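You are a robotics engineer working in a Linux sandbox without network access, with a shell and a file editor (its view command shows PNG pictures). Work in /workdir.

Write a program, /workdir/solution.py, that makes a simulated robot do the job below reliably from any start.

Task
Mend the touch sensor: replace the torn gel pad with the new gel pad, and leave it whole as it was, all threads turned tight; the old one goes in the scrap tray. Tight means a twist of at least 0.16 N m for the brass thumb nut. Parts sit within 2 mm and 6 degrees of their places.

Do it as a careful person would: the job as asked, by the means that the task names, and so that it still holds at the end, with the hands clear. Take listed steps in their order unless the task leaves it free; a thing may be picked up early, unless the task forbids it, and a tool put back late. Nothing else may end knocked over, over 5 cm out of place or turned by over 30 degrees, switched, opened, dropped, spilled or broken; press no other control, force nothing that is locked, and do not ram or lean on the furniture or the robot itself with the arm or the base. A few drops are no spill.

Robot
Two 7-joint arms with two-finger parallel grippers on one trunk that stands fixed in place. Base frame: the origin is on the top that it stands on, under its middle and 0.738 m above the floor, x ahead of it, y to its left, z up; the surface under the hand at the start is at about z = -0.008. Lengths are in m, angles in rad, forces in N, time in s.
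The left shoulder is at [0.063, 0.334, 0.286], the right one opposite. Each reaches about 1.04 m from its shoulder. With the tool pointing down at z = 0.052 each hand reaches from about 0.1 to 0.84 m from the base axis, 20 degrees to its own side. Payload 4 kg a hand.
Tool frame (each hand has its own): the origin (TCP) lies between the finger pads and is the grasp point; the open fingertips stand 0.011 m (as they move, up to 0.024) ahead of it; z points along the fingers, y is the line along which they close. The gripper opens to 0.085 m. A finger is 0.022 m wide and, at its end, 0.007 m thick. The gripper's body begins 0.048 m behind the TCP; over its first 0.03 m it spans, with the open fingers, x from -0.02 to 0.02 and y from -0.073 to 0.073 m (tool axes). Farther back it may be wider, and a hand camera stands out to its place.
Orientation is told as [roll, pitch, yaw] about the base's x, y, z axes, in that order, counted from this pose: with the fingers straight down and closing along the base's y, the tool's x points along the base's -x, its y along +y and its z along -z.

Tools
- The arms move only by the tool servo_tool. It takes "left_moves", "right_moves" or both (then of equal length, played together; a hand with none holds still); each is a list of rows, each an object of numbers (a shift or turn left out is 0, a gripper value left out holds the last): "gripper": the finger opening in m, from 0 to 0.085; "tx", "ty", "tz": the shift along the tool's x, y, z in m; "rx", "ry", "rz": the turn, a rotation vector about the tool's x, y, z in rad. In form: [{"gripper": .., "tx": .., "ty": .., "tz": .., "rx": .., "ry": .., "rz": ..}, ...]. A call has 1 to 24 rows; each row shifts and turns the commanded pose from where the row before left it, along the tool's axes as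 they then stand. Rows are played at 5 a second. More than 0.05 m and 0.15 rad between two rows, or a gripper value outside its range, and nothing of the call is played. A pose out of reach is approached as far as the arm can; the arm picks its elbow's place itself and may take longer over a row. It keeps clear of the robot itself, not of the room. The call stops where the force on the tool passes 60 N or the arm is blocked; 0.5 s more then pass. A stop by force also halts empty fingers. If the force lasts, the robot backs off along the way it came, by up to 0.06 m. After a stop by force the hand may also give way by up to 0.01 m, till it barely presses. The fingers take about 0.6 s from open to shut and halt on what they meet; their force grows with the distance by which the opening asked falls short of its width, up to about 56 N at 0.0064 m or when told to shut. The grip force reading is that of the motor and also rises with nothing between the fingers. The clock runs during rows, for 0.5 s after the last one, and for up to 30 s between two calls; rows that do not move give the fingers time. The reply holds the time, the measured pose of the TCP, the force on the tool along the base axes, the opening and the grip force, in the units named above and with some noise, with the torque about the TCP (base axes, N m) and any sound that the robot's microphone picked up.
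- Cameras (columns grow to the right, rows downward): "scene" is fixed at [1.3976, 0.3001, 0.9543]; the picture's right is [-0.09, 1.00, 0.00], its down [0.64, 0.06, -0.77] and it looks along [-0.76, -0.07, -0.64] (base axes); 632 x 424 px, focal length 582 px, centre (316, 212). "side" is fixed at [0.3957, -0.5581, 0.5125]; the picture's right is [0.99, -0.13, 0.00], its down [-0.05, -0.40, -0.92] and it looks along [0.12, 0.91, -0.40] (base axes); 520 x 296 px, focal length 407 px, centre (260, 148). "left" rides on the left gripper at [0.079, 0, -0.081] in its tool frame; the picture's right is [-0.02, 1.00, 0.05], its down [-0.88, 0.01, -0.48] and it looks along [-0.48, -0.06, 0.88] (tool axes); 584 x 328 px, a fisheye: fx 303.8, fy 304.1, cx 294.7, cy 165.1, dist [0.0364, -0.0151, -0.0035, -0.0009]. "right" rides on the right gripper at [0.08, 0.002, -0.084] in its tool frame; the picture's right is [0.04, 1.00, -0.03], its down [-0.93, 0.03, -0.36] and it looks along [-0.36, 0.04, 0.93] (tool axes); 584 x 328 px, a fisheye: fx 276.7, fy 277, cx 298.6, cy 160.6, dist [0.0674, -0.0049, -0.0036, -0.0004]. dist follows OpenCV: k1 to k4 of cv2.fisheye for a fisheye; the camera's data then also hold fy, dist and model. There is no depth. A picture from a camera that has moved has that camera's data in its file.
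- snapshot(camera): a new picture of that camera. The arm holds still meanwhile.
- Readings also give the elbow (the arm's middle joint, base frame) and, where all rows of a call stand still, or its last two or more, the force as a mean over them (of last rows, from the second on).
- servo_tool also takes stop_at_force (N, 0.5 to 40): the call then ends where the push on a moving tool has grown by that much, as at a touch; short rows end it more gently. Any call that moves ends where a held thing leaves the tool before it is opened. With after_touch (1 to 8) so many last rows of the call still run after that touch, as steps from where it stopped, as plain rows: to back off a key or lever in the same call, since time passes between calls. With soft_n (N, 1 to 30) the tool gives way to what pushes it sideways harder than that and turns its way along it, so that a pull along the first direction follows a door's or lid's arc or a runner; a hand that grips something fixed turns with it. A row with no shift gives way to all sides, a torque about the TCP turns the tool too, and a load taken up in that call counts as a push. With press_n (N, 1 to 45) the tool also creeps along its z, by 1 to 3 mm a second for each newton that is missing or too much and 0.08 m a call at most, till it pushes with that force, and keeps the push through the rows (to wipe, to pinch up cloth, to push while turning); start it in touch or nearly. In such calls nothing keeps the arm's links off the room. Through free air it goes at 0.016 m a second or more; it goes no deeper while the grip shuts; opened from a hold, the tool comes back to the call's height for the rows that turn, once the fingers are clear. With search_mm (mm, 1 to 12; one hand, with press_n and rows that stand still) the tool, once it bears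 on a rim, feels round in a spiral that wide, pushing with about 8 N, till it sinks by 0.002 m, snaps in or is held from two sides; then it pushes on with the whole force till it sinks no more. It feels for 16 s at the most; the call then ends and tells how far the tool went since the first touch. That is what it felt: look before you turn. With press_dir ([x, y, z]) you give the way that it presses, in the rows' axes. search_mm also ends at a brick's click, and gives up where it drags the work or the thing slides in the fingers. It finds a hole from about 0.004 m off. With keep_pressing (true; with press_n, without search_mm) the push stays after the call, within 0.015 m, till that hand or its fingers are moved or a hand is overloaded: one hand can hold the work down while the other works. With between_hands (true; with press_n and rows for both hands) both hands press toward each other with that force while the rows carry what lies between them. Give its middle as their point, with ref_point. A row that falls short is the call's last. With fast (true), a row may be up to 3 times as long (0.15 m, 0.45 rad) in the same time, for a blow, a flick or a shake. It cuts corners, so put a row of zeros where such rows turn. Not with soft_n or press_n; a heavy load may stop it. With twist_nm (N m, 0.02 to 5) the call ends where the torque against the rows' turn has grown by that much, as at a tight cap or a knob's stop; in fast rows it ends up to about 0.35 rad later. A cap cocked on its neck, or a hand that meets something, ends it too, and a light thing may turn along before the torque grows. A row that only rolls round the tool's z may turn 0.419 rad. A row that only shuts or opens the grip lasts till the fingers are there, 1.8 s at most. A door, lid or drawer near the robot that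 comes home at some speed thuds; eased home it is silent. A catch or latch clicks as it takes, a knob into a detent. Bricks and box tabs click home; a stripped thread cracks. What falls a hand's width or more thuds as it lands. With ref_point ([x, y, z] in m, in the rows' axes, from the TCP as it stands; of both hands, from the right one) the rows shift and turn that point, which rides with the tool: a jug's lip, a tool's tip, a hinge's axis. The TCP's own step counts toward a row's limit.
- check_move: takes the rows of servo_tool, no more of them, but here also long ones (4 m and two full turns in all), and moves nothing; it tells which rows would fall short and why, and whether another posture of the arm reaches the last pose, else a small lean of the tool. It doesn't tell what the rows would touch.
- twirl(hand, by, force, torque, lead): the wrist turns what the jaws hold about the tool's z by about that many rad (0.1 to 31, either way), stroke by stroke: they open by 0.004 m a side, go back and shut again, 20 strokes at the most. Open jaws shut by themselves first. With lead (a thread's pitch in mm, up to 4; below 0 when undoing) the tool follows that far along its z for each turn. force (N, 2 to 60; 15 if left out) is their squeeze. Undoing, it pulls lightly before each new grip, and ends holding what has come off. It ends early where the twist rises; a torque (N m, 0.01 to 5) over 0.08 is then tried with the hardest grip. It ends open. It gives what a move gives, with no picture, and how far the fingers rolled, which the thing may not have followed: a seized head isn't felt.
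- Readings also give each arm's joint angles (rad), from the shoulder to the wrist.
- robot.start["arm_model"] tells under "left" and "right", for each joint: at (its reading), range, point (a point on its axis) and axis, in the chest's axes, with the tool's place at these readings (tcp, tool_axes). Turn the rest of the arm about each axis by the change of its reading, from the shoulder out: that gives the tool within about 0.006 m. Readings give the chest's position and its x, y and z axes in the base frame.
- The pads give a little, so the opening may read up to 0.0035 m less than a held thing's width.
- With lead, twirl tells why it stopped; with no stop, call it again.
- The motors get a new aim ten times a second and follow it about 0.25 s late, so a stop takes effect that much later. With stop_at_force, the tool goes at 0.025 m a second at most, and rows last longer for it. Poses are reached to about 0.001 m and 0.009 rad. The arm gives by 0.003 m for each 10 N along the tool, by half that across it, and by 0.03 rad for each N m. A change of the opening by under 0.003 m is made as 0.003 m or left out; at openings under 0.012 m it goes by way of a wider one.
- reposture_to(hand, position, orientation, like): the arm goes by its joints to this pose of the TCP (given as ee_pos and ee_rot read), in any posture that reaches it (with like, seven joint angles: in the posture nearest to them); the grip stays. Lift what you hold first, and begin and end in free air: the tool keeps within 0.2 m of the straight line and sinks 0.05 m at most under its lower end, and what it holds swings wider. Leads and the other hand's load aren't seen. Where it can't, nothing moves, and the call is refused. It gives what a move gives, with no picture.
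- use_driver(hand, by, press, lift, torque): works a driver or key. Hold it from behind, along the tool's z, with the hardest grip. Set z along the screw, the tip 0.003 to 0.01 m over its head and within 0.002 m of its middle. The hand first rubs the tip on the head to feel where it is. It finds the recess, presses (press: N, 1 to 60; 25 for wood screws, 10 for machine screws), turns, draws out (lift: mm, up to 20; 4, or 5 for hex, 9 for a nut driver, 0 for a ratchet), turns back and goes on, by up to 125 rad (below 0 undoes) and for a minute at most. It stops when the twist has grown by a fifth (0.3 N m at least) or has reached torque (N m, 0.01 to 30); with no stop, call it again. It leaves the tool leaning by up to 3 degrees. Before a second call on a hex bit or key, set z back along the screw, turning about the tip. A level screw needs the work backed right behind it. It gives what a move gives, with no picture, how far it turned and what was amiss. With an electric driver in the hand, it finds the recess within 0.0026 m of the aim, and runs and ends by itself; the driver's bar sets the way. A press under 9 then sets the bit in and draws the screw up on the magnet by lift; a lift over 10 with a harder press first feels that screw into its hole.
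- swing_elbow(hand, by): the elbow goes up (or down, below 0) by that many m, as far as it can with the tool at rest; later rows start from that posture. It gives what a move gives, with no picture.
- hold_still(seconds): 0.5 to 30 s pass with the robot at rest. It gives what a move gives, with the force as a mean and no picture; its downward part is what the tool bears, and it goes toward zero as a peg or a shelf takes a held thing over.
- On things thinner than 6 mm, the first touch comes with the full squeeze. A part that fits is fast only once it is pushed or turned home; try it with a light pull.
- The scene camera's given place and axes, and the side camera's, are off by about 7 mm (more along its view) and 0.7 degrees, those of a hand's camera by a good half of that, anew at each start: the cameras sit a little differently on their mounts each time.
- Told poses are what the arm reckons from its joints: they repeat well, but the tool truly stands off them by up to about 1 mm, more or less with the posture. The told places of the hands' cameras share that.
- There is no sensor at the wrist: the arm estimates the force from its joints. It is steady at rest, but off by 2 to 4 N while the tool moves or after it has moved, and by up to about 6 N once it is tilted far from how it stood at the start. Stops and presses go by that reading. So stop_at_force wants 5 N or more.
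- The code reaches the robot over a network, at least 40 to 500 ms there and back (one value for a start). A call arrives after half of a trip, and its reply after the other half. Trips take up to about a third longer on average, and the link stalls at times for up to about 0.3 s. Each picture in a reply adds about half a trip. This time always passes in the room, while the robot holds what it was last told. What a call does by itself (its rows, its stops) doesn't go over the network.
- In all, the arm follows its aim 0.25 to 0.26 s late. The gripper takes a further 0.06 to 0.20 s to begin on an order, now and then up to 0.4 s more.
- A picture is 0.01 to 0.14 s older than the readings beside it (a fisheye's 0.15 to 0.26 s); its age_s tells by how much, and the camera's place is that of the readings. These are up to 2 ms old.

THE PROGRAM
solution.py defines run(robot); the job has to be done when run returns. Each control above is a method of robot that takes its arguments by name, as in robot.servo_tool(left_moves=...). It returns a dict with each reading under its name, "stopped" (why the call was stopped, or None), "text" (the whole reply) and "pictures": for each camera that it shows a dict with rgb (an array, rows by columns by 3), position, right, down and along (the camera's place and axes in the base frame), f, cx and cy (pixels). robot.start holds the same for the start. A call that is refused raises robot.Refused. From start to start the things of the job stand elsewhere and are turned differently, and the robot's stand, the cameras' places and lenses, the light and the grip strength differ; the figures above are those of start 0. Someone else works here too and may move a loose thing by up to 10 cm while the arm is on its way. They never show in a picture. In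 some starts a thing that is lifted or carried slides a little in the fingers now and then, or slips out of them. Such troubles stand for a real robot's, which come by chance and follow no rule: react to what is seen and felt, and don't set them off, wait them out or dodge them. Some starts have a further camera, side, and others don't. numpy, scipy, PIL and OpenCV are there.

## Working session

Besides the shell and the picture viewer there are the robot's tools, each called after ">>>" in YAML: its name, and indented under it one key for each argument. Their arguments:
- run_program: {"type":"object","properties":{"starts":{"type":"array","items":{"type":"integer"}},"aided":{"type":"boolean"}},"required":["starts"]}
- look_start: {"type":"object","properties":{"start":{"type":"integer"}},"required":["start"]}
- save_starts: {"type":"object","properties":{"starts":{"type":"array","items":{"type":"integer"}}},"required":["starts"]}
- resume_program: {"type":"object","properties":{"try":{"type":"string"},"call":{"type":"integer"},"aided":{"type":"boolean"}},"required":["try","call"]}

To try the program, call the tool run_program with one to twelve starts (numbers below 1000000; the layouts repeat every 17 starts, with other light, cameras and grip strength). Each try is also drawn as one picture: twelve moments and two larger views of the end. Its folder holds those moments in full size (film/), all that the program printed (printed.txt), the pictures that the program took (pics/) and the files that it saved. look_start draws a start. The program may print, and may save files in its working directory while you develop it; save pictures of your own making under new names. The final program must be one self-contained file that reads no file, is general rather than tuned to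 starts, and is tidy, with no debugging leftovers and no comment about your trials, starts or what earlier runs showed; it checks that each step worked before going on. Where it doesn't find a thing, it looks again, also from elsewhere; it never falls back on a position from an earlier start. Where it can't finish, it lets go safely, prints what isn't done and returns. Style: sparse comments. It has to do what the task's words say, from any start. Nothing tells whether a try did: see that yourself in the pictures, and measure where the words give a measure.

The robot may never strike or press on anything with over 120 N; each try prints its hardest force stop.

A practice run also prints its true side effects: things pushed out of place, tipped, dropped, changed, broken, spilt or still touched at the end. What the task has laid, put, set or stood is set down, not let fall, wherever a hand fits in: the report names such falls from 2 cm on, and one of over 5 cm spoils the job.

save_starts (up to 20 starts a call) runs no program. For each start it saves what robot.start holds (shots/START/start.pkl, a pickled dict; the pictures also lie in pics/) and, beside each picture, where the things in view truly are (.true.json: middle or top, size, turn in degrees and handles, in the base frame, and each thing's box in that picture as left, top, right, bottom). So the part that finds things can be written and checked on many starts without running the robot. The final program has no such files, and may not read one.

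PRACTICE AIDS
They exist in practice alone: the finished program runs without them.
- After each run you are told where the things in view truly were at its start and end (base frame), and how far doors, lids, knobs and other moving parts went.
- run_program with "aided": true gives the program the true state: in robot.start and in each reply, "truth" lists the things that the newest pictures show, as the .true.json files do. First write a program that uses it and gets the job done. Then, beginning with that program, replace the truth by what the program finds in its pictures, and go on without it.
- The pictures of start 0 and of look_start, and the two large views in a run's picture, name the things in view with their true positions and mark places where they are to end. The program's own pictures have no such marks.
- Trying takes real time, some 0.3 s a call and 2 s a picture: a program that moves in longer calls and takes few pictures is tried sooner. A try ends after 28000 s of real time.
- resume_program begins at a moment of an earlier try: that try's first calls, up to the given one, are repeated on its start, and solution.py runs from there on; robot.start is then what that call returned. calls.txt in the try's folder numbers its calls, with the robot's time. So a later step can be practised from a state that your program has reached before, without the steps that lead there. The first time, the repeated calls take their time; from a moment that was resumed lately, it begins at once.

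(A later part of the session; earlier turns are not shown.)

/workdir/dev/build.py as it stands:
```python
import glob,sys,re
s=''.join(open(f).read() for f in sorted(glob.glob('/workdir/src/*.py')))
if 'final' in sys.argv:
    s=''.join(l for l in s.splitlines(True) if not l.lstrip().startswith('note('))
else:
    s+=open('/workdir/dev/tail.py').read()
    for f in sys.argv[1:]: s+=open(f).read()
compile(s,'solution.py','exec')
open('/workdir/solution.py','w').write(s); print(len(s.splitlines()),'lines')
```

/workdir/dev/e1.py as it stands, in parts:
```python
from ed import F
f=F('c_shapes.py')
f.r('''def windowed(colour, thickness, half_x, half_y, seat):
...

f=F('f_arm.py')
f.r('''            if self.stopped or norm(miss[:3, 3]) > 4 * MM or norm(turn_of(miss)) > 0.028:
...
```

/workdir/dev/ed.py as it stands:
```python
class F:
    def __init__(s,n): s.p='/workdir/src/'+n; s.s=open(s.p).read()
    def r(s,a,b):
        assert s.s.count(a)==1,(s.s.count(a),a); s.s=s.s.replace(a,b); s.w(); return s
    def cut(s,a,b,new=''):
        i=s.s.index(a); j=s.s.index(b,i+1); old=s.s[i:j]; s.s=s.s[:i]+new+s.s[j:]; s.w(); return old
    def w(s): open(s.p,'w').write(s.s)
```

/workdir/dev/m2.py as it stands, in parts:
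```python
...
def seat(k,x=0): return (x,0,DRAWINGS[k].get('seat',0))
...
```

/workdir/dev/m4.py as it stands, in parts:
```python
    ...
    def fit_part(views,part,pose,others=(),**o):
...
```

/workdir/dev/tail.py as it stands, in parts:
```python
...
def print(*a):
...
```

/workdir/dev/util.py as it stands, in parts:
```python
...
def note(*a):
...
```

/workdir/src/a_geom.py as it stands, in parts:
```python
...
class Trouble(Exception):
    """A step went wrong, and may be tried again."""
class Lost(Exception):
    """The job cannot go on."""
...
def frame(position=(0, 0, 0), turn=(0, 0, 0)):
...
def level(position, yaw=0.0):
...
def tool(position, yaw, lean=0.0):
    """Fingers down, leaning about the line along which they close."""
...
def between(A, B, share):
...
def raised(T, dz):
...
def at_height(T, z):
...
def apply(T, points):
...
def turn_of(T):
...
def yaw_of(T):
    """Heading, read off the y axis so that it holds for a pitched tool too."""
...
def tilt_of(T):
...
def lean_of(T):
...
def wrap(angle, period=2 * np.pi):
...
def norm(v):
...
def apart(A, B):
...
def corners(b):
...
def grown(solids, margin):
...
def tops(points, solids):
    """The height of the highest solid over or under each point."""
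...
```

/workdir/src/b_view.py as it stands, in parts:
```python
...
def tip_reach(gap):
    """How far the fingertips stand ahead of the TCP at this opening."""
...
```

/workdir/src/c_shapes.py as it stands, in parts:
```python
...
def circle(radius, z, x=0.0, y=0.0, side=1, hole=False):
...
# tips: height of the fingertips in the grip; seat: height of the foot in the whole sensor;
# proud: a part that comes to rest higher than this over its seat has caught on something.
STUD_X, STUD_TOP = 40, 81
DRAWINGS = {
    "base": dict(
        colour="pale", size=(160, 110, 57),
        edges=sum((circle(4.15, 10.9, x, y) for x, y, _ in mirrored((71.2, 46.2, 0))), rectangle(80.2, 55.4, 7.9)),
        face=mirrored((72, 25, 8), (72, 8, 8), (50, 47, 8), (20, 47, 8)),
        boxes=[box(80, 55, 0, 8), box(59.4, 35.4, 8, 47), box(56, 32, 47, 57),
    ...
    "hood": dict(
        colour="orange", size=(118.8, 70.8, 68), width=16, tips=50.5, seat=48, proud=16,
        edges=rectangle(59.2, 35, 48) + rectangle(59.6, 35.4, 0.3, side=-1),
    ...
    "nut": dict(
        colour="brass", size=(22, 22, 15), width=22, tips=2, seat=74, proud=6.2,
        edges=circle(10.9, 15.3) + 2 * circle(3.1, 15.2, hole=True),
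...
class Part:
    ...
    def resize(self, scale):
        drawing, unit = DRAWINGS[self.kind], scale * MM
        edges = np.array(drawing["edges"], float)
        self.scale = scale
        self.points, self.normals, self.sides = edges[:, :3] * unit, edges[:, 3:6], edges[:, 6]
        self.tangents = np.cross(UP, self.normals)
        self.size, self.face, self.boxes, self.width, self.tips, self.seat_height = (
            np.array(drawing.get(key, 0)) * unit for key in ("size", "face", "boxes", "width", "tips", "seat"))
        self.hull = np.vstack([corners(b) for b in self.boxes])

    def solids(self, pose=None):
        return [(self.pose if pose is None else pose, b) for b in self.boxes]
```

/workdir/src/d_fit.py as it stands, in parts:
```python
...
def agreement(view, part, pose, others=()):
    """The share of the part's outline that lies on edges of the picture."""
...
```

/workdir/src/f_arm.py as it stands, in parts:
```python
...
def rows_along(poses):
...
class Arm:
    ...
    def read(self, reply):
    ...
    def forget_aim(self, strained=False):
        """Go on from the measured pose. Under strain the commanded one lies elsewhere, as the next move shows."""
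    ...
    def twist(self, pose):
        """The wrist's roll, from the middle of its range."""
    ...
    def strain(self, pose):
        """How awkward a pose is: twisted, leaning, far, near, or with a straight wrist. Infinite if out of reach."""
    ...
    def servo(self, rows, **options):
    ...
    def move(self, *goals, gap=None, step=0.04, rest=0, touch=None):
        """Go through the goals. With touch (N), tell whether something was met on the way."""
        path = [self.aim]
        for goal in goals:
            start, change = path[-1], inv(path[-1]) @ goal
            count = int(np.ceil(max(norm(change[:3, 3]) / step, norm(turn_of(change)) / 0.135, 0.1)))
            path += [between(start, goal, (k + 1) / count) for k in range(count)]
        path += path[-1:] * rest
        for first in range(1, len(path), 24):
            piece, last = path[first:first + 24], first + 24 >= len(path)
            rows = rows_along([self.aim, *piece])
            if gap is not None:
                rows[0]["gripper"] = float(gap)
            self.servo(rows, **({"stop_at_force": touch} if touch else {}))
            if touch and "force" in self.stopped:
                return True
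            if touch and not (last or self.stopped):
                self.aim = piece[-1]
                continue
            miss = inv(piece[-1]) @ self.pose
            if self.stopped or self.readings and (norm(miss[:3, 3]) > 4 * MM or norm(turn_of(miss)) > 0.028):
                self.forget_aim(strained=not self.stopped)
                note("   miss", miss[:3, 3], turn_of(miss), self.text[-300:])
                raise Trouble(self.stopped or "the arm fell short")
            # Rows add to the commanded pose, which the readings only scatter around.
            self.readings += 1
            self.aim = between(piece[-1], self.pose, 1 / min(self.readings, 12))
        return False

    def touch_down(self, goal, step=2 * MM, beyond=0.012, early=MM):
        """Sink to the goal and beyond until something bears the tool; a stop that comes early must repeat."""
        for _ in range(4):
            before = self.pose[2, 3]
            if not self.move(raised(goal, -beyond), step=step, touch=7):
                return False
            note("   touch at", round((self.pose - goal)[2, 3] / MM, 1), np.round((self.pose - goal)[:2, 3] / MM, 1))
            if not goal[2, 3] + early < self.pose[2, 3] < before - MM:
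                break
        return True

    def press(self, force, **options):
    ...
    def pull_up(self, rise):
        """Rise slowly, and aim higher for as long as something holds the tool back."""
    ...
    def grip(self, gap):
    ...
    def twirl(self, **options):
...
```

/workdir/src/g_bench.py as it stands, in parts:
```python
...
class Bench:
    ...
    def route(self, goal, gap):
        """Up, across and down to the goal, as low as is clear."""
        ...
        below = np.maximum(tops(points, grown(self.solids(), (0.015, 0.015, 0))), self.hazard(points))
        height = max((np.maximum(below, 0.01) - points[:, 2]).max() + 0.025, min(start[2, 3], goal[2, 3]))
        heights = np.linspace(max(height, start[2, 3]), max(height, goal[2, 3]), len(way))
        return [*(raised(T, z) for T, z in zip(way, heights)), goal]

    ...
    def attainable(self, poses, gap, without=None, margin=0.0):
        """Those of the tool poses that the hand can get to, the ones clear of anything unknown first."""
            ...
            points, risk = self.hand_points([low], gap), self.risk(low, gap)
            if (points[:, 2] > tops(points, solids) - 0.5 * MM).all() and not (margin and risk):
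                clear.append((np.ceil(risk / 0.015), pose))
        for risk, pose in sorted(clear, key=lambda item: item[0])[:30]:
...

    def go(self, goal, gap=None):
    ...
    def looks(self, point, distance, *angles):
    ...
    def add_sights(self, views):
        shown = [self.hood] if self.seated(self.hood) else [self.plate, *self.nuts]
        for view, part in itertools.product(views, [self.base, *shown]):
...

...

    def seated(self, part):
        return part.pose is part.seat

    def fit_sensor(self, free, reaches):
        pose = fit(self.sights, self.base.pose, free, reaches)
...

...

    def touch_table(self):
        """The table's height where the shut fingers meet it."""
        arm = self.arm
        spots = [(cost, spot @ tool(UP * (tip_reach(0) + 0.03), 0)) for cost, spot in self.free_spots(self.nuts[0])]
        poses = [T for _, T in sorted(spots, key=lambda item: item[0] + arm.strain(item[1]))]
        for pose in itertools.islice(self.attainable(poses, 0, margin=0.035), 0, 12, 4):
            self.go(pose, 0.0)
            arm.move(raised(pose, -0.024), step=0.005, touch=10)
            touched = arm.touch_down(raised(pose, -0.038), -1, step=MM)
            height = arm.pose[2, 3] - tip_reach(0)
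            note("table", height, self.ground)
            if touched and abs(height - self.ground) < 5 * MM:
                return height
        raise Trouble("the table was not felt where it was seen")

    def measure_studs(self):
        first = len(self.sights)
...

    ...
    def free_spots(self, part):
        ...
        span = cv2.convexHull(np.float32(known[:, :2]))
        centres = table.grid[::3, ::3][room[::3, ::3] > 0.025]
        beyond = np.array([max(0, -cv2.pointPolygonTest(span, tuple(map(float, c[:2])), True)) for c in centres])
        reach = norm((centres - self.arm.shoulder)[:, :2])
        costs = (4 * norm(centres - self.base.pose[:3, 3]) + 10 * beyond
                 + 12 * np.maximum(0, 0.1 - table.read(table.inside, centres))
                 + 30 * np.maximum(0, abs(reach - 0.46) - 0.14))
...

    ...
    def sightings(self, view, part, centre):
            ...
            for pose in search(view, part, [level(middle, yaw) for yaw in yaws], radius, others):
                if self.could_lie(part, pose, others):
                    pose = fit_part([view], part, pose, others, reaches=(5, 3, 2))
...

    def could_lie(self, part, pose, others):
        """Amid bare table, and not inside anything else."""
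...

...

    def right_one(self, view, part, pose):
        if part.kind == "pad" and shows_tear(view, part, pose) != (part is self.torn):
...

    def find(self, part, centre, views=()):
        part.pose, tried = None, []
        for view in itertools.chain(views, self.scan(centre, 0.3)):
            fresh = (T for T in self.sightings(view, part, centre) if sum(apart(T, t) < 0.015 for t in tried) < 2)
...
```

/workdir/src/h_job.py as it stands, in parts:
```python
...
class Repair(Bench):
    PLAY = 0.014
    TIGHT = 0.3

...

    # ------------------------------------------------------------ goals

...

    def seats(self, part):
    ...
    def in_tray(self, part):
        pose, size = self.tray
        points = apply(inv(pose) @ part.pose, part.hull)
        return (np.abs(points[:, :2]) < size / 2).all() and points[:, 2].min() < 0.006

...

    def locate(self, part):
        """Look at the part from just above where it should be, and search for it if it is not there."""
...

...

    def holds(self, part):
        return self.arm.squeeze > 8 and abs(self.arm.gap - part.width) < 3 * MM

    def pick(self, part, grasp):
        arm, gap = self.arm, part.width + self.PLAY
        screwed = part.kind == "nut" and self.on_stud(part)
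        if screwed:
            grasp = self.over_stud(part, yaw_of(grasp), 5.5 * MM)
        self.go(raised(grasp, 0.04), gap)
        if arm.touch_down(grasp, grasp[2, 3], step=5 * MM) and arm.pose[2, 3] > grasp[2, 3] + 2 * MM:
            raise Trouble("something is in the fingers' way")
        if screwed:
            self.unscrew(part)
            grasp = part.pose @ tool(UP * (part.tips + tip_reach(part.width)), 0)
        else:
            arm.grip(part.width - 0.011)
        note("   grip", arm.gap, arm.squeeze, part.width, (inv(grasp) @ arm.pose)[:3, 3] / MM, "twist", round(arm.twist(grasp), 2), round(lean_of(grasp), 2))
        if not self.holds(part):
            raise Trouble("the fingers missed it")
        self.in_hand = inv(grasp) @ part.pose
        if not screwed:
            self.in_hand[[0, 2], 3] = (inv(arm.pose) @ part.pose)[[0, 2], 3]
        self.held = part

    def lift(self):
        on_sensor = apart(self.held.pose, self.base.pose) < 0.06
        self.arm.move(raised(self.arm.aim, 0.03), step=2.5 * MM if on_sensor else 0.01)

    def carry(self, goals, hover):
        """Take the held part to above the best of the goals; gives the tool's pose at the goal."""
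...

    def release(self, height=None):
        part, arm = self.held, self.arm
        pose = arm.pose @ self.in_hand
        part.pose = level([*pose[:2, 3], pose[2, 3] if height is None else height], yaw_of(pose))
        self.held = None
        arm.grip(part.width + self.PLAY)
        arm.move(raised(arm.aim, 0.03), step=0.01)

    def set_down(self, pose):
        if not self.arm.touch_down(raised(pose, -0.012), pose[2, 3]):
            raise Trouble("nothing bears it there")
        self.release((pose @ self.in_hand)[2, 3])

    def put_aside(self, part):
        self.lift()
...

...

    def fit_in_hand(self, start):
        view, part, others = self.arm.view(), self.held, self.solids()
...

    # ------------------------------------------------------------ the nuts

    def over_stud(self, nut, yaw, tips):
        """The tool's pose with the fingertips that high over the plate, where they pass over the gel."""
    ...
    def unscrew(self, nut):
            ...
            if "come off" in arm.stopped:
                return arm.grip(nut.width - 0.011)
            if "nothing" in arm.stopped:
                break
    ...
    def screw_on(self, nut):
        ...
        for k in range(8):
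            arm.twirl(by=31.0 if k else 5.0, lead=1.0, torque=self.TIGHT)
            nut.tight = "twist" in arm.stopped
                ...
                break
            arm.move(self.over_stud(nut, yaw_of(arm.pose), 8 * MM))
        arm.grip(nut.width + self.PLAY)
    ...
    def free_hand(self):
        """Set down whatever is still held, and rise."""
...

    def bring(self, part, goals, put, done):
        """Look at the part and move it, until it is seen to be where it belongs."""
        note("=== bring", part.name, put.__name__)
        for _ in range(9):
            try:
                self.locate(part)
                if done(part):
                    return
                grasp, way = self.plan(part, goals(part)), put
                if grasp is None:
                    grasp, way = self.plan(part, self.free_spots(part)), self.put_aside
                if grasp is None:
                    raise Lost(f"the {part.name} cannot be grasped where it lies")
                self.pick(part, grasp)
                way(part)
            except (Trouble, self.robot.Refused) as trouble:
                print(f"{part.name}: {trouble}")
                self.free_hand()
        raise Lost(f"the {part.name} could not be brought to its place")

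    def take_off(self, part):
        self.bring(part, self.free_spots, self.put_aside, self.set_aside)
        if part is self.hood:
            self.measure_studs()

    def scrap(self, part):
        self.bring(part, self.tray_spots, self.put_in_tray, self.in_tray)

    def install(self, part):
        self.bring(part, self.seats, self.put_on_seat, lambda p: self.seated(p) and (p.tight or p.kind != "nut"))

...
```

```bash
cd /workdir/dev; cat > e2.py <<'EOF'
from ed import F
f=F('f_arm.py')
f.cut('        for first in range(1, len(path), 24):','    def touch_down','''        for first in range(1, len(path), 24):
            piece = path[first:first + 24]
            rows = rows_along([self.aim, *piece])
            if gap is not None:
                rows[0]["gripper"] = float(gap)
            self.aim = piece[-1]
            self.servo(rows, **({"stop_at_force": touch} if touch else {}))
            if touch and "force" in self.stopped:
                return True
            if self.stopped:
                raise Trouble(self.stopped)
            if not touch:
                self.check_aim()
        return False

    def check_aim(self):
        miss = inv(self.aim) @ self.pose
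        if self.readings and (norm(miss[:3, 3]) > 4 * MM or norm(turn_of(miss)) > 0.028):
            self.forget_aim(strained=True)
            note("   miss", miss[:3, 3], turn_of(miss))
            raise Trouble("the arm fell short")
        # Rows add to the commanded pose, which the readings only scatter around.
        self.readings += 1
        self.aim = between(self.aim, self.pose, 1 / min(self.readings, 12))

''')

f=F('g_bench.py')
f.r('''        height = max((np.maximum(below, 0.01) - points[:, 2]).max() + 0.025, min(start[2, 3], goal[2, 3]))
''','''        unforeseen = 0.055 if apart(start, goal) > 0.06 else 0.01
        height = max((np.maximum(below, unforeseen) - points[:, 2]).max() + 0.02, min(start[2, 3], goal[2, 3]))
''')
f.r('''            if (points[:, 2] > tops(points, solids) - 0.5 * MM).all() and not (margin and risk):
''','''            below = np.maximum(tops(points, solids), self.ground if self.table else -1)
            if (points[:, 2] > below - MM).all() and not (margin and risk):
''')
f.cut('    def touch_table','    def measure_studs','''    def touch_table(self):
        """The table's height where the shut fingers meet it."""
        arm = self.arm
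        spots = [(cost, spot @ tool(UP * (tip_reach(0) + 0.03), 0)) for cost, spot in self.free_spots(self.nuts[0])]
        poses = [T for _, T in sorted(spots, key=lambda item: item[0] + arm.strain(item[1]))]
        for pose in itertools.islice(self.attainable(poses, 0, margin=0.03), 0, 12, 4):
            self.go(pose, 0.0)
            arm.move(raised(pose, -0.023), step=0.005, touch=10)
            touched = arm.touch_down(raised(pose, -0.03), step=MM, early=-1)
            height = arm.pose[2, 3] - tip_reach(0)
            note("table", height, self.ground)
            if touched and abs(height - self.ground) < 5 * MM:
                return height
        raise Trouble("the table was not felt where it was seen")

''')
f.r('''        centres = table.grid[::3, ::3][room[::3, ::3] > 0.025]
''','''        centres = table.grid[::3, ::3][room[::3, ::3] > 0.025] * [1, 1, 0] + self.ground * UP
        loose = tops(table.grid, grown([s for s in solids if apart(s[0], self.base.pose) > 0.05], part.width / 2)) > -0.5
        passing = table.read(loose * 1.0, np.linspace(self.base.pose[:3, 3], centres, 20)).mean(0)
''')
f.r('''        costs = (4 * norm(centres - self.base.pose[:3, 3]) + 10 * beyond
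''','''        costs = ((4 + 8 * passing) * norm(centres - self.base.pose[:3, 3]) + 10 * beyond
''')
f.cut('    def could_lie','    def right_one','''    def could_lie(self, part, pose):
        """Amid bare table, not inside the sensor, and not where its twin is."""
        middle, face = apply(pose, part.size * UP / 2), apply(pose, part.face)
        around = middle + np.array(circle(norm(part.size[:2]) / 2 / MM + 22, 0))[:, :3] * MM
        others = [other for other in self.parts if other is not part and other.pose is not None]
        sensor = [solid for other in others if self.seated(other) for solid in other.solids()]
        return ((self.table.read(self.table.outside, around) < 0.004).mean() > 0.4
                and (tops(face, sensor) < face[:, 2] + 0.003).all()
                and all(apart(pose, other.pose) > 0.012 for other in others if other.kind == part.kind))

    def confirm(self, part, pose):
        """Take a close look from two sides, and keep the pose if the part is there."""
        others, views = self.solids(part), []

        def score(T):
            return min(agreement(view, part, T, others) for view in views)

        for view in self.looks(apply(pose, part.size * UP / 2), 0.2, (-0.7, 0.05), (0.7, 0.05)):
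            views.append(view)
            pose = fit_part(views, part, pose, others, free=FREE, reaches=(8, 5, 3, 2, 2))
            note("   confirm", part.name, pose[:3, 3], np.degrees([yaw_of(pose), tilt_of(pose)]), round(score(pose), 2))
            if score(pose) < 0.5 or not self.right_one(view, part, pose):
                return False
        if not views:
            return False
        flat = [level(pose[:3, 3], yaw_of(pose))]
        flat[:0] = [at_height(flat[0], z) for z in (self.ground, part.seat[2, 3]) if abs(z - pose[2, 3]) < 2 * MM]
        flat = [fit_part(views, part, T, others) for T in flat if tilt_of(pose) * part.size[0] < 4.5 * MM]
        note("   flat", [round(score(T), 2) for T in flat])
        self.settle(part, next((T for T in flat if score(T) > score(pose) - 0.15), pose))
        return True

    def settle(self, part, pose):
        off = inv(part.seat) @ pose
        askew = 0 if part.kind == "nut" else abs(wrap(yaw_of(off), np.pi))
        home = max(norm(off[:2, 3]), abs(off[2, 3])) < 1.5 * MM and max(askew, tilt_of(off)) < 0.06
        part.pose, part.strayed = part.seat if home else pose, False

''')
f.r("if self.could_lie(part, pose, others):","if self.could_lie(part, pose):")

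f=F('h_job.py')
f.cut('    TIGHT = 0.3','    # ------------------------------------------------------------ goals','''    TIGHT = 0.26

    def grasps(self, part):
        """The ways to take a part, as (cost, tool pose in the part's frame)."""
        yaws = np.linspace(0, 2 * np.pi, 12 if part.kind == "nut" else 2, endpoint=False)
        leans = [0] if self.on_stud(part) else (0, 0.2, -0.2, 0.4, -0.4, 0.6)
        shifts = (0, 0.025, -0.025) if part.kind in ("plate", "ring") else [0]
        found = []
        for yaw, lean, shift, rise in itertools.product(yaws, leans, shifts, (0, 2.5 * MM)):
            tips = part.tips + rise + 0.011 * abs(np.sin(lean))
            found.append((120 * abs(shift) + 1200 * rise,
                          tool((shift, 0, tips), yaw, lean) @ frame(-UP * tip_reach(part.width))))
        return found

    def on_stud(self, part):
        return part.kind == "nut" and apart(part.pose, part.seat) < 2.5 * MM and tilt_of(part.pose) < 0.3

    def ranked(self, goals, grasp):
        """Tool poses for (cost, pose) goals of a part in that grasp, with their cost, the best first."""
        poses = [(cost + self.arm.strain(goal @ grasp), goal @ grasp) for cost, goal in goals]
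        return sorted(poses, key=lambda item: item[0])

    def destination(self, part, goals, grasp):
        poses = (pose for _, pose in self.ranked(goals, grasp))
        return next(self.attainable(poses, part.width + self.PLAY, part), None)

    def plan(self, part, goals):
        """A grasp that serves both where the part lies and at one of the goals, or None."""
        options = [(cost + self.ranked(goals, grasp)[0][0], part.pose @ grasp) for cost, grasp in self.grasps(part)]
        poses = (pose for _, pose in self.ranked(options, np.eye(4)))
        for pose in itertools.islice(self.attainable(poses, part.width + self.PLAY, part), 8):
            if self.destination(part, goals, inv(part.pose) @ pose) is not None:
                return inv(part.pose) @ pose
        return None

''')
f.cut('    def locate','    def holds','''    def inspect(self, part, grasp):
        """Look at the part from just above that grasp, and correct its pose."""
        gap, others = min(0.085, part.width + 0.03), self.solids(part)
        above = next(self.attainable((raised(part.pose @ grasp, dz) for dz in (0.06, 0.045, 0.08, 0.03)), gap), None)
        part.strayed = True
        if above is None:
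            raise Trouble("there is no room to look at it")
        self.go(above, gap)
        view = self.arm.view()
        poses = [fit_part([view], part, part.pose, others, free=(2,) if self.on_stud(part) else FLAT, reaches=reaches)
                 for reaches in ((3, 2, 2), (8, 5, 3, 2), (16, 10, 5, 3, 2))]
        scores = [agreement(view, part, pose, others) - 0.03 * k for k, pose in enumerate(poses)]
        pose = poses[np.argmax(scores)]
        note("inspect", part.name, np.round(scores, 2), pose[:3, 3], np.round((inv(part.pose) @ pose)[:3, 3] / MM, 1), round(np.degrees(yaw_of(inv(part.pose) @ pose)), 1))
        if max(scores) < 0.65 or not self.right_one(view, part, pose):
            raise Trouble("it is not seen where it should be")
        self.settle(part, pose)

''')
f.cut('    def pick','    def carry','''    def pick(self, part, grasp):
        arm, screwed = self.arm, self.on_stud(part)
        pose = self.over_stud(part, yaw_of(part.pose @ grasp), 5.5 * MM) if screwed else part.pose @ grasp
        self.go(raised(pose, 0.04), part.width + self.PLAY)
        part.strayed = True
        if arm.touch_down(pose, step=5 * MM, beyond=0) and arm.pose[2, 3] > pose[2, 3] + 2 * MM:
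            raise Trouble("something is in the fingers' way")
        if screwed:
            self.unscrew(part)
        arm.grip(part.width - 0.011)
        note("   grip", arm.gap, arm.squeeze, part.width, np.round((inv(pose) @ arm.pose)[:3, 3] / MM, 1), "twist", round(arm.twist(pose), 2), round(lean_of(pose), 2), np.round(grasp[:3, 3] / MM))
        if not self.holds(part):
            raise Trouble("the fingers missed it")
        self.held, self.in_hand = part, inv(grasp)
        if not screwed:
            self.in_hand[[0, 2], 3] = (inv(arm.pose) @ part.pose)[[0, 2], 3]

    def lift(self):
        if apart(self.arm.pose, self.base.pose) < 0.06:
            self.arm.pull_up(0.03)
        else:
            self.arm.move(raised(self.arm.aim, 0.03), step=0.01)

''')
f.cut('    def release','    def put_aside','''    def release(self, height=None):
        part, arm = self.held, self.arm
        pose = arm.pose @ self.in_hand
        part.pose = level([*pose[:2, 3], pose[2, 3] if height is None else height], yaw_of(pose))
        self.held = None
        arm.grip(part.width + self.PLAY)
        arm.move(raised(arm.aim, 0.03), step=0.01)

    def set_down(self, pose):
        if not self.arm.touch_down(pose):
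            raise Trouble("nothing bears it there")
        self.release((pose @ self.in_hand)[2, 3])

''')
f.cut('    def fit_in_hand','    # ------------------------------------------------------------ the nuts','''    def check_grip(self):
        """See that the held part lies in the fingers as it was taken, or only hangs a little lower."""
        arm, part, others = self.arm, self.held, self.solids()
        view, start = arm.view(), arm.pose @ self.in_hand
        if part.kind == "nut":
            start = start @ level((0, 0, 0), yaw_of(inv(self.in_hand)))
        poses = [fit_part([view], part, start, others, free=(0, 2), reaches=reaches)
                 for reaches in ((3, 2, 2), (8, 5, 3, 2), (20, 12, 6, 3, 2))]
        scores = [agreement(view, part, pose, others) - 0.04 * k for k, pose in enumerate(poses)]
        aside, _, up = (inv(start) @ poses[np.argmax(scores)])[:3, 3]
        note("   in hand", np.round(scores, 2), round(aside / MM, 1), round(up / MM, 1))
        if not self.holds(part) or max(scores) < 0.45 or abs(aside) > 2.5 * MM or -up > max(part.proud, 2.5 * MM):
            raise Trouble("it lies badly in the fingers")

    def put_on_seat(self, part):
        arm = self.arm
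        self.lift()
        clear = (DRAWINGS["nut"]["seat"] + 15 if part is self.hood else STUD_TOP) * part.scale * MM - part.seat_height
        pose = self.carry(self.seats(part), clear + 0.015)
        self.check_grip()
        arm.touch_down(pose, step=1.5 * MM, early=part.proud)
        before = np.inf
        while arm.pose[2, 3] > pose[2, 3] + part.proud:
            if arm.pose[2, 3] > before - 1.5 * MM:
                raise Trouble("it did not go on")
            before = arm.pose[2, 3]
            arm.press(12, search_mm=3)
        if part is self.hood:
            for force in (20, 34, 45):
                arm.press(force)
                if "snap" in arm.text:
                    break
            arm.press(3)
        if part.kind == "nut":
            self.screw_on(part)
        else:
            self.release(part.seat[2, 3])

''')
f.r('''                return arm.grip(nut.width - 0.011)
''','''                return
''')
f.r('''            arm.twirl(by=31.0 if k else 5.0, lead=1.0, torque=self.TIGHT)''','''            arm.twirl(by=12.5 if k else 5.0, lead=1.0, torque=self.TIGHT, force=30)''')
f.r("yaw_of(arm.pose), 8 * MM))","yaw_of(arm.pose), 7.5 * MM))")
f.cut('    def bring','    def take_off','''    def bring(self, part, goals, put, done):
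        """Move the part, until it has been set down and is seen to be where it belongs."""
        note("=== bring", part.name, put.__name__)
        placed = False
        for _ in range(10):
            try:
                if part.strayed and not self.confirm(part, part.pose):
                    self.find(part, part.pose[:3, 3])
                if placed and done(part):
                    return
                grasp, way = self.plan(part, goals(part)), put
                if grasp is None:
                    grasp, way = self.plan(part, self.free_spots(part)), self.put_aside
                if grasp is None:
                    raise Lost(f"the {part.name} cannot be grasped where it lies")
                self.inspect(part, grasp)
                placed = False
                self.pick(part, grasp)
                way(part)
                placed = True
                self.inspect(part, inv(self.in_hand))
                part.strayed = not done(part)
            except (Trouble, self.robot.Refused) as trouble:
                print(f"{part.name}: {trouble}")
                self.free_hand()
        raise Lost(f"the {part.name} could not be brought to its place")

''')
F('c_shapes.py').r('''        self.size, self.face, self.boxes, self.width, self.tips, self.seat_height = (
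            np.array(drawing.get(key, 0)) * unit for key in ("size", "face", "boxes", "width", "tips", "seat"))''',
'''        self.size, self.face, self.boxes, self.width, self.tips, self.seat_height, self.proud = (
            np.array(drawing.get(key, 0)) * unit for key in ("size", "face", "boxes", "width", "tips", "seat", "proud"))''')
EOF
python3 e2.py; sed -n '/def screw_on/,/def bring/p' ../src/h_job.py
```

```text
    def screw_on(self, nut):
        arm = self.arm
        self.held, nut.pose = None, raised(nut.seat, 0)
        for k in range(8):
            arm.twirl(by=12.5 if k else 5.0, lead=1.0, torque=self.TIGHT, force=30)
            nut.tight = "twist" in arm.stopped
            if arm.stopped:
                break
            arm.move(self.over_stud(nut, yaw_of(arm.pose), 7.5 * MM))
        arm.grip(nut.width + self.PLAY)
        arm.move(raised(arm.aim, 0.03), step=0.01)

    # ------------------------------------------------------------ the steps

    def free_hand(self):
        """Set down whatever is still held, and rise."""
        arm, part = self.arm, self.held
        if part and arm.squeeze > 8:
            try:
                return self.put_aside(part)
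            except Trouble as trouble:
                print(f"{part.name}: {trouble}")
            if self.held and arm.squeeze > 8:
                arm.touch_down(at_height(arm.aim, self.ground), -1, step=3 * MM)
                self.release()
        if self.held:
            part.pose, part.strayed, self.held = at_height(arm.pose @ self.in_hand, self.ground), True, None
        arm.grip(arm.gap + self.PLAY)
        arm.move(raised(arm.aim, 0.04), step=0.01)

    def bring(self, part, goals, put, done):
```

```bash
cd /workdir/dev; cat > e3.py <<'EOF'
from ed import F
f=F('c_shapes.py')
f.r('seat=48, proud=16,','seat=48, rest=9, proud=7,').r('seat=74, proud=6.2,','seat=74, rest=4.5, proud=1.7,')
f.r('''# proud: a part that comes to rest higher than this over its seat has caught on something.''',
'''# rest: how far over its seat it stops until pressed or turned home; proud: any higher, and it has caught.''')
f.cut('        self.size, self.face, self.boxes','    def solids','''        for key in ("size", "face", "boxes", "width", "tips", "rest", "proud"):
            setattr(self, key, np.array(drawing.get(key, 0)) * unit)

    @property
    def seated(self):
        off = inv(self.seat) @ self.pose
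        askew = 0 if self.kind == "nut" else abs(wrap(yaw_of(off), np.pi))
        return max(norm(off[:2, 3]), abs(off[2, 3])) < 1.5 * MM and max(askew, tilt_of(off)) < 0.06

''')
f=F('g_bench.py')
f.cut('    def settle','    def right_one')
f.cut('    def seated','    def fit_sensor')
f.r("self.seated(self.hood)","self.hood.seated").r("self.seated(other)","other.seated")
f.r("self.settle(part, next((T for T in flat if score(T) > score(pose) - 0.15), pose))","part.pose, part.strayed = next((T for T in flat if score(T) > score(pose) - 0.15), pose), False")
f.r("        part.pose, tried = None, []\n","        tried = []\n")
f=F('h_job.py')
f.r("        self.settle(part, pose)\n","        part.pose, part.strayed = pose, False\n")
f.r("self.seated(p)","p.seated")
f.r("apply(inv(pose) @ part.pose, part.hull)","np.vstack([apply(inv(pose) @ T, corners(b)) for T, b in part.solids()])")
f.r('''        clear = (DRAWINGS["nut"]["seat"] + 15 if part is self.hood else STUD_TOP) * part.scale * MM - part.seat_height
        pose = self.carry(self.seats(part), clear + 0.015)
''','''        stud_top = tops(self.nuts[0].seat[None, :3, 3], self.solids())[0]
        pose = raised(self.carry(self.seats(part), stud_top + 0.015 - part.seat[2, 3]), part.rest)
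''')
f.r("arm.touch_down(at_height(arm.aim, self.ground), -1, step=3 * MM)","arm.touch_down(at_height(arm.aim, self.ground), step=3 * MM, beyond=0)")
f.r('''            part.pose, part.strayed, self.held = at_height(arm.pose @ self.in_hand, self.ground), True, None
''','''            pose = arm.pose @ self.in_hand
            part.pose = at_height(pose, max(self.ground, *tops(apply(pose, part.face), self.solids())))
            self.held = None
''')
EOF
python3 e3.py; python3 build.py; cat > t8.py <<'EOF'
# dry run against a kinematic stand-in, to catch plain coding errors
exec(open("util.py").read())
run_name=sys.argv[1]
old=open(f'../runs/{run_name}/solution.py').read()
EOF
python3 - <<'EOF'
import ast,builtins,sys
src=open('/workdir/solution.py').read(); t=ast.parse(src)
import symtable
top=symtable.symtable(src,'s','exec'); g={s.get_name() for s in top.get_symbols() if s.is_assigned() or s.is_imported() or s.is_namespace()}
def walk(tb):
    for s in tb.get_symbols():
        if s.is_global() and s.is_referenced() and s.get_name() not in g and not hasattr(builtins,s.get_name()): print('undefined',s.get_name(),tb.get_name())
    for c in tb.get_children(): walk(c)
walk(top)
EOF
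```

```text
1408 lines
```

```bash
cd /workdir/dev; rm -f t8.py; cat > lint.py <<'EOF'
import ast,builtins,sys,symtable,re
src=open('/workdir/solution.py').read(); t=ast.parse(src)
top=symtable.symtable(src,'s','exec'); g={s.get_name() for s in top.get_symbols() if s.is_assigned() or s.is_imported() or s.is_namespace()}
def walk(tb):
    for s in tb.get_symbols():
        if s.is_global() and s.is_referenced() and s.get_name() not in g and not hasattr(builtins,s.get_name()): print('undefined',s.get_name(),tb.get_name())
    for c in tb.get_children(): walk(c)
walk(top)
defs={n.name for n in ast.walk(t) if isinstance(n,(ast.FunctionDef,ast.ClassDef))}
stores={n.attr for n in ast.walk(t) if isinstance(n,ast.Attribute) and isinstance(n.ctx,ast.Store)}|{n.id for n in ast.walk(t) if isinstance(n,ast.Name) and isinstance(n.ctx,ast.Store)}
for n in ast.walk(t):
    if isinstance(n,ast.Attribute) and isinstance(n.value,ast.Name) and n.value.id in('self','arm','part','job','nut') and n.attr not in defs|stores|{'size','face','boxes','width','tips','rest','proud'}: print('attr?',n.value.id,n.attr,n.lineno)
for d in defs|g:
    if len(re.findall(r'\b'+d+r'\b',src))<2 and not d.startswith('_'): print('unused',d)
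EOF
python3 build.py; python3 lint.py; sed -n '/^class Repair/,/the nuts$/p' ../src/h_job.py | head -190
```

```text
1408 lines
class Repair(Bench):
    PLAY = 0.014
    TIGHT = 0.26

    def grasps(self, part):
        """The ways to take a part, as (cost, tool pose in the part's frame)."""
        yaws = np.linspace(0, 2 * np.pi, 12 if part.kind == "nut" else 2, endpoint=False)
        leans = [0] if self.on_stud(part) else (0, 0.2, -0.2, 0.4, -0.4, 0.6)
        shifts = (0, 0.025, -0.025) if part.kind in ("plate", "ring") else [0]
        found = []
        for yaw, lean, shift, rise in itertools.product(yaws, leans, shifts, (0, 2.5 * MM)):
            tips = part.tips + rise + 0.011 * abs(np.sin(lean))
            found.append((120 * abs(shift) + 1200 * rise,
                          tool((shift, 0, tips), yaw, lean) @ frame(-UP * tip_reach(part.width))))
        return found

    def on_stud(self, part):
        return part.kind == "nut" and apart(part.pose, part.seat) < 2.5 * MM and tilt_of(part.pose) < 0.3

    def ranked(self, goals, grasp):
        """Tool poses for (cost, pose) goals of a part in that grasp, with their cost, the best first."""
        poses = [(cost + self.arm.strain(goal @ grasp), goal @ grasp) for cost, goal in goals]
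        return sorted(poses, key=lambda item: item[0])

    def destination(self, part, goals, grasp):
        poses = (pose for _, pose in self.ranked(goals, grasp))
        return next(self.attainable(poses, part.width + self.PLAY, part), None)

    def plan(self, part, goals):
        """A grasp that serves both where the part lies and at one of the goals, or None."""
        options = [(cost + self.ranked(goals, grasp)[0][0], part.pose @ grasp) for cost, grasp in self.grasps(part)]
        poses = (pose for _, pose in self.ranked(options, np.eye(4)))
        for pose in itertools.islice(self.attainable(poses, part.width + self.PLAY, part), 8):
            if self.destination(part, goals, inv(part.pose) @ pose) is not None:
                return inv(part.pose) @ pose
        return None

    # ------------------------------------------------------------ goals

    def tray_spots(self, part):
        pose, size = self.tray
        return [(20 * abs(x), pose @ level((x, 0, 0), yaw))
                for x in (0, -size[0] / 6, size[0] / 6) for yaw in np.arange(12) * np.pi / 6]

    def seats(self, part):
        turns = np.linspace(0, 2 * np.pi, 12 if part.kind == "nut" else 2, endpoint=False)
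        as_it_was = part.kind not in ("nut", "pad")
        return [(turn * as_it_was, part.seat @ level((0, 0, 0), turn)) for turn in turns]

    def set_aside(self, part):
        return part.pose[2, 3] < self.ground + 0.03 and apart(part.pose, self.base.pose) > 0.05

    def in_tray(self, part):
        pose, size = self.tray
        points = np.vstack([apply(inv(pose) @ T, corners(b)) for T, b in part.solids()])
        return (np.abs(points[:, :2]) < size / 2).all() and points[:, 2].min() < 0.006

    # ------------------------------------------------------------ handling

    def inspect(self, part, grasp):
        """Look at the part from just above that grasp, and correct its pose."""
        gap, others = min(0.085, part.width + 0.03), self.solids(part)
        above = next(self.attainable((raised(part.pose @ grasp, dz) for dz in (0.06, 0.045, 0.08, 0.03)), gap), None)
        part.strayed = True
        if above is None:
            raise Trouble("there is no room to look at it")
        self.go(above, gap)
        view = self.arm.view()
        poses = [fit_part([view], part, part.pose, others, free=(2,) if self.on_stud(part) else FLAT, reaches=reaches)
                 for reaches in ((3, 2, 2), (8, 5, 3, 2), (16, 10, 5, 3, 2))]
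        scores = [agreement(view, part, pose, others) - 0.03 * k for k, pose in enumerate(poses)]
        pose = poses[np.argmax(scores)]
        note("inspect", part.name, np.round(scores, 2), pose[:3, 3], np.round((inv(part.pose) @ pose)[:3, 3] / MM, 1), round(np.degrees(yaw_of(inv(part.pose) @ pose)), 1))
        if max(scores) < 0.65 or not self.right_one(view, part, pose):
            raise Trouble("it is not seen where it should be")
        part.pose, part.strayed = pose, False

    def holds(self, part):
        return self.arm.squeeze > 8 and abs(self.arm.gap - part.width) < 3 * MM

    def pick(self, part, grasp):
        arm, screwed = self.arm, self.on_stud(part)
        pose = self.over_stud(part, yaw_of(part.pose @ grasp), 5.5 * MM) if screwed else part.pose @ grasp
        self.go(raised(pose, 0.04), part.width + self.PLAY)
        part.strayed = True
        if arm.touch_down(pose, step=5 * MM, beyond=0) and arm.pose[2, 3] > pose[2, 3] + 2 * MM:
            raise Trouble("something is in the fingers' way")
        if screwed:
            self.unscrew(part)
        arm.grip(part.width - 0.011)
        note("   grip", arm.gap, arm.squeeze, part.width, np.round((inv(pose) @ arm.pose)[:3, 3] / MM, 1), "twist", round(arm.twist(pose), 2), round(lean_of(pose), 2), np.round(grasp[:3, 3] / MM))
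        if not self.holds(part):
            raise Trouble("the fingers missed it")
        self.held, self.in_hand = part, inv(grasp)
        if not screwed:
            self.in_hand[[0, 2], 3] = (inv(arm.pose) @ part.pose)[[0, 2], 3]

    def lift(self):
        if apart(self.arm.pose, self.base.pose) < 0.06:
            self.arm.pull_up(0.03)
        else:
            self.arm.move(raised(self.arm.aim, 0.03), step=0.01)

    def carry(self, goals, hover):
        """Take the held part to above the best of the goals; gives the tool's pose at the goal."""
        pose = self.destination(self.held, goals, inv(self.in_hand))
        if pose is None:
            raise Trouble("its place is out of reach")
        self.go(raised(pose, hover))
        return pose

    def release(self, height=None):
        part, arm = self.held, self.arm
        pose = arm.pose @ self.in_hand
        part.pose = level([*pose[:2, 3], pose[2, 3] if height is None else height], yaw_of(pose))
        self.held = None
        arm.grip(part.width + self.PLAY)
        arm.move(raised(arm.aim, 0.03), step=0.01)

    def set_down(self, pose):
        if not self.arm.touch_down(pose):
            raise Trouble("nothing bears it there")
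        self.release((pose @ self.in_hand)[2, 3])

    def put_aside(self, part):
        self.lift()
        self.set_down(self.carry(self.free_spots(part), 0.025))

    def put_in_tray(self, part):
        self.lift()
        for _ in range(3):
            self.find_tray()
            pose = self.carry(self.tray_spots(part), 0.04)
            if tray_shown(self.arm.view(), *self.tray, grown(part.solids(self.arm.pose @ self.in_hand), 0.005)):
                return self.set_down(pose)
        raise Trouble("the tray is not under it")

    def check_grip(self):
        """See that the held part lies in the fingers as it was taken, or only hangs a little lower."""
        arm, part, others = self.arm, self.held, self.solids()
        view, start = arm.view(), arm.pose @ self.in_hand
        if part.kind == "nut":
            start = start @ level((0, 0, 0), yaw_of(inv(self.in_hand)))
        poses = [fit_part([view], part, start, others, free=(0, 2), reaches=reaches)
                 for reaches in ((3, 2, 2), (8, 5, 3, 2), (20, 12, 6, 3, 2))]
        scores = [agreement(view, part, pose, others) - 0.04 * k for k, pose in enumerate(poses)]
        aside, _, up = (inv(start) @ poses[np.argmax(scores)])[:3, 3]
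        note("   in hand", np.round(scores, 2), round(aside / MM, 1), round(up / MM, 1))
        if not self.holds(part) or max(scores) < 0.45 or abs(aside) > 2.5 * MM or -up > max(part.proud, 2.5 * MM):
            raise Trouble("it lies badly in the fingers")

    def put_on_seat(self, part):
        arm = self.arm
        self.lift()
        stud_top = tops(self.nuts[0].seat[None, :3, 3], self.solids())[0]
        pose = raised(self.carry(self.seats(part), stud_top + 0.015 - part.seat[2, 3]), part.rest)
        self.check_grip()
        arm.touch_down(pose, step=1.5 * MM, early=part.proud)
        before = np.inf
        while arm.pose[2, 3] > pose[2, 3] + part.proud:
            if arm.pose[2, 3] > before - 1.5 * MM:
                raise Trouble("it did not go on")
            before = arm.pose[2, 3]
            arm.press(12, search_mm=3)
        if part is self.hood:
            for force in (20, 34, 45):
                arm.press(force)
                if "snap" in arm.text:
                    break
            arm.press(3)
        if part.kind == "nut":
            self.screw_on(part)
        else:
            self.release(part.seat[2, 3])

    # ------------------------------------------------------------ the nuts
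```

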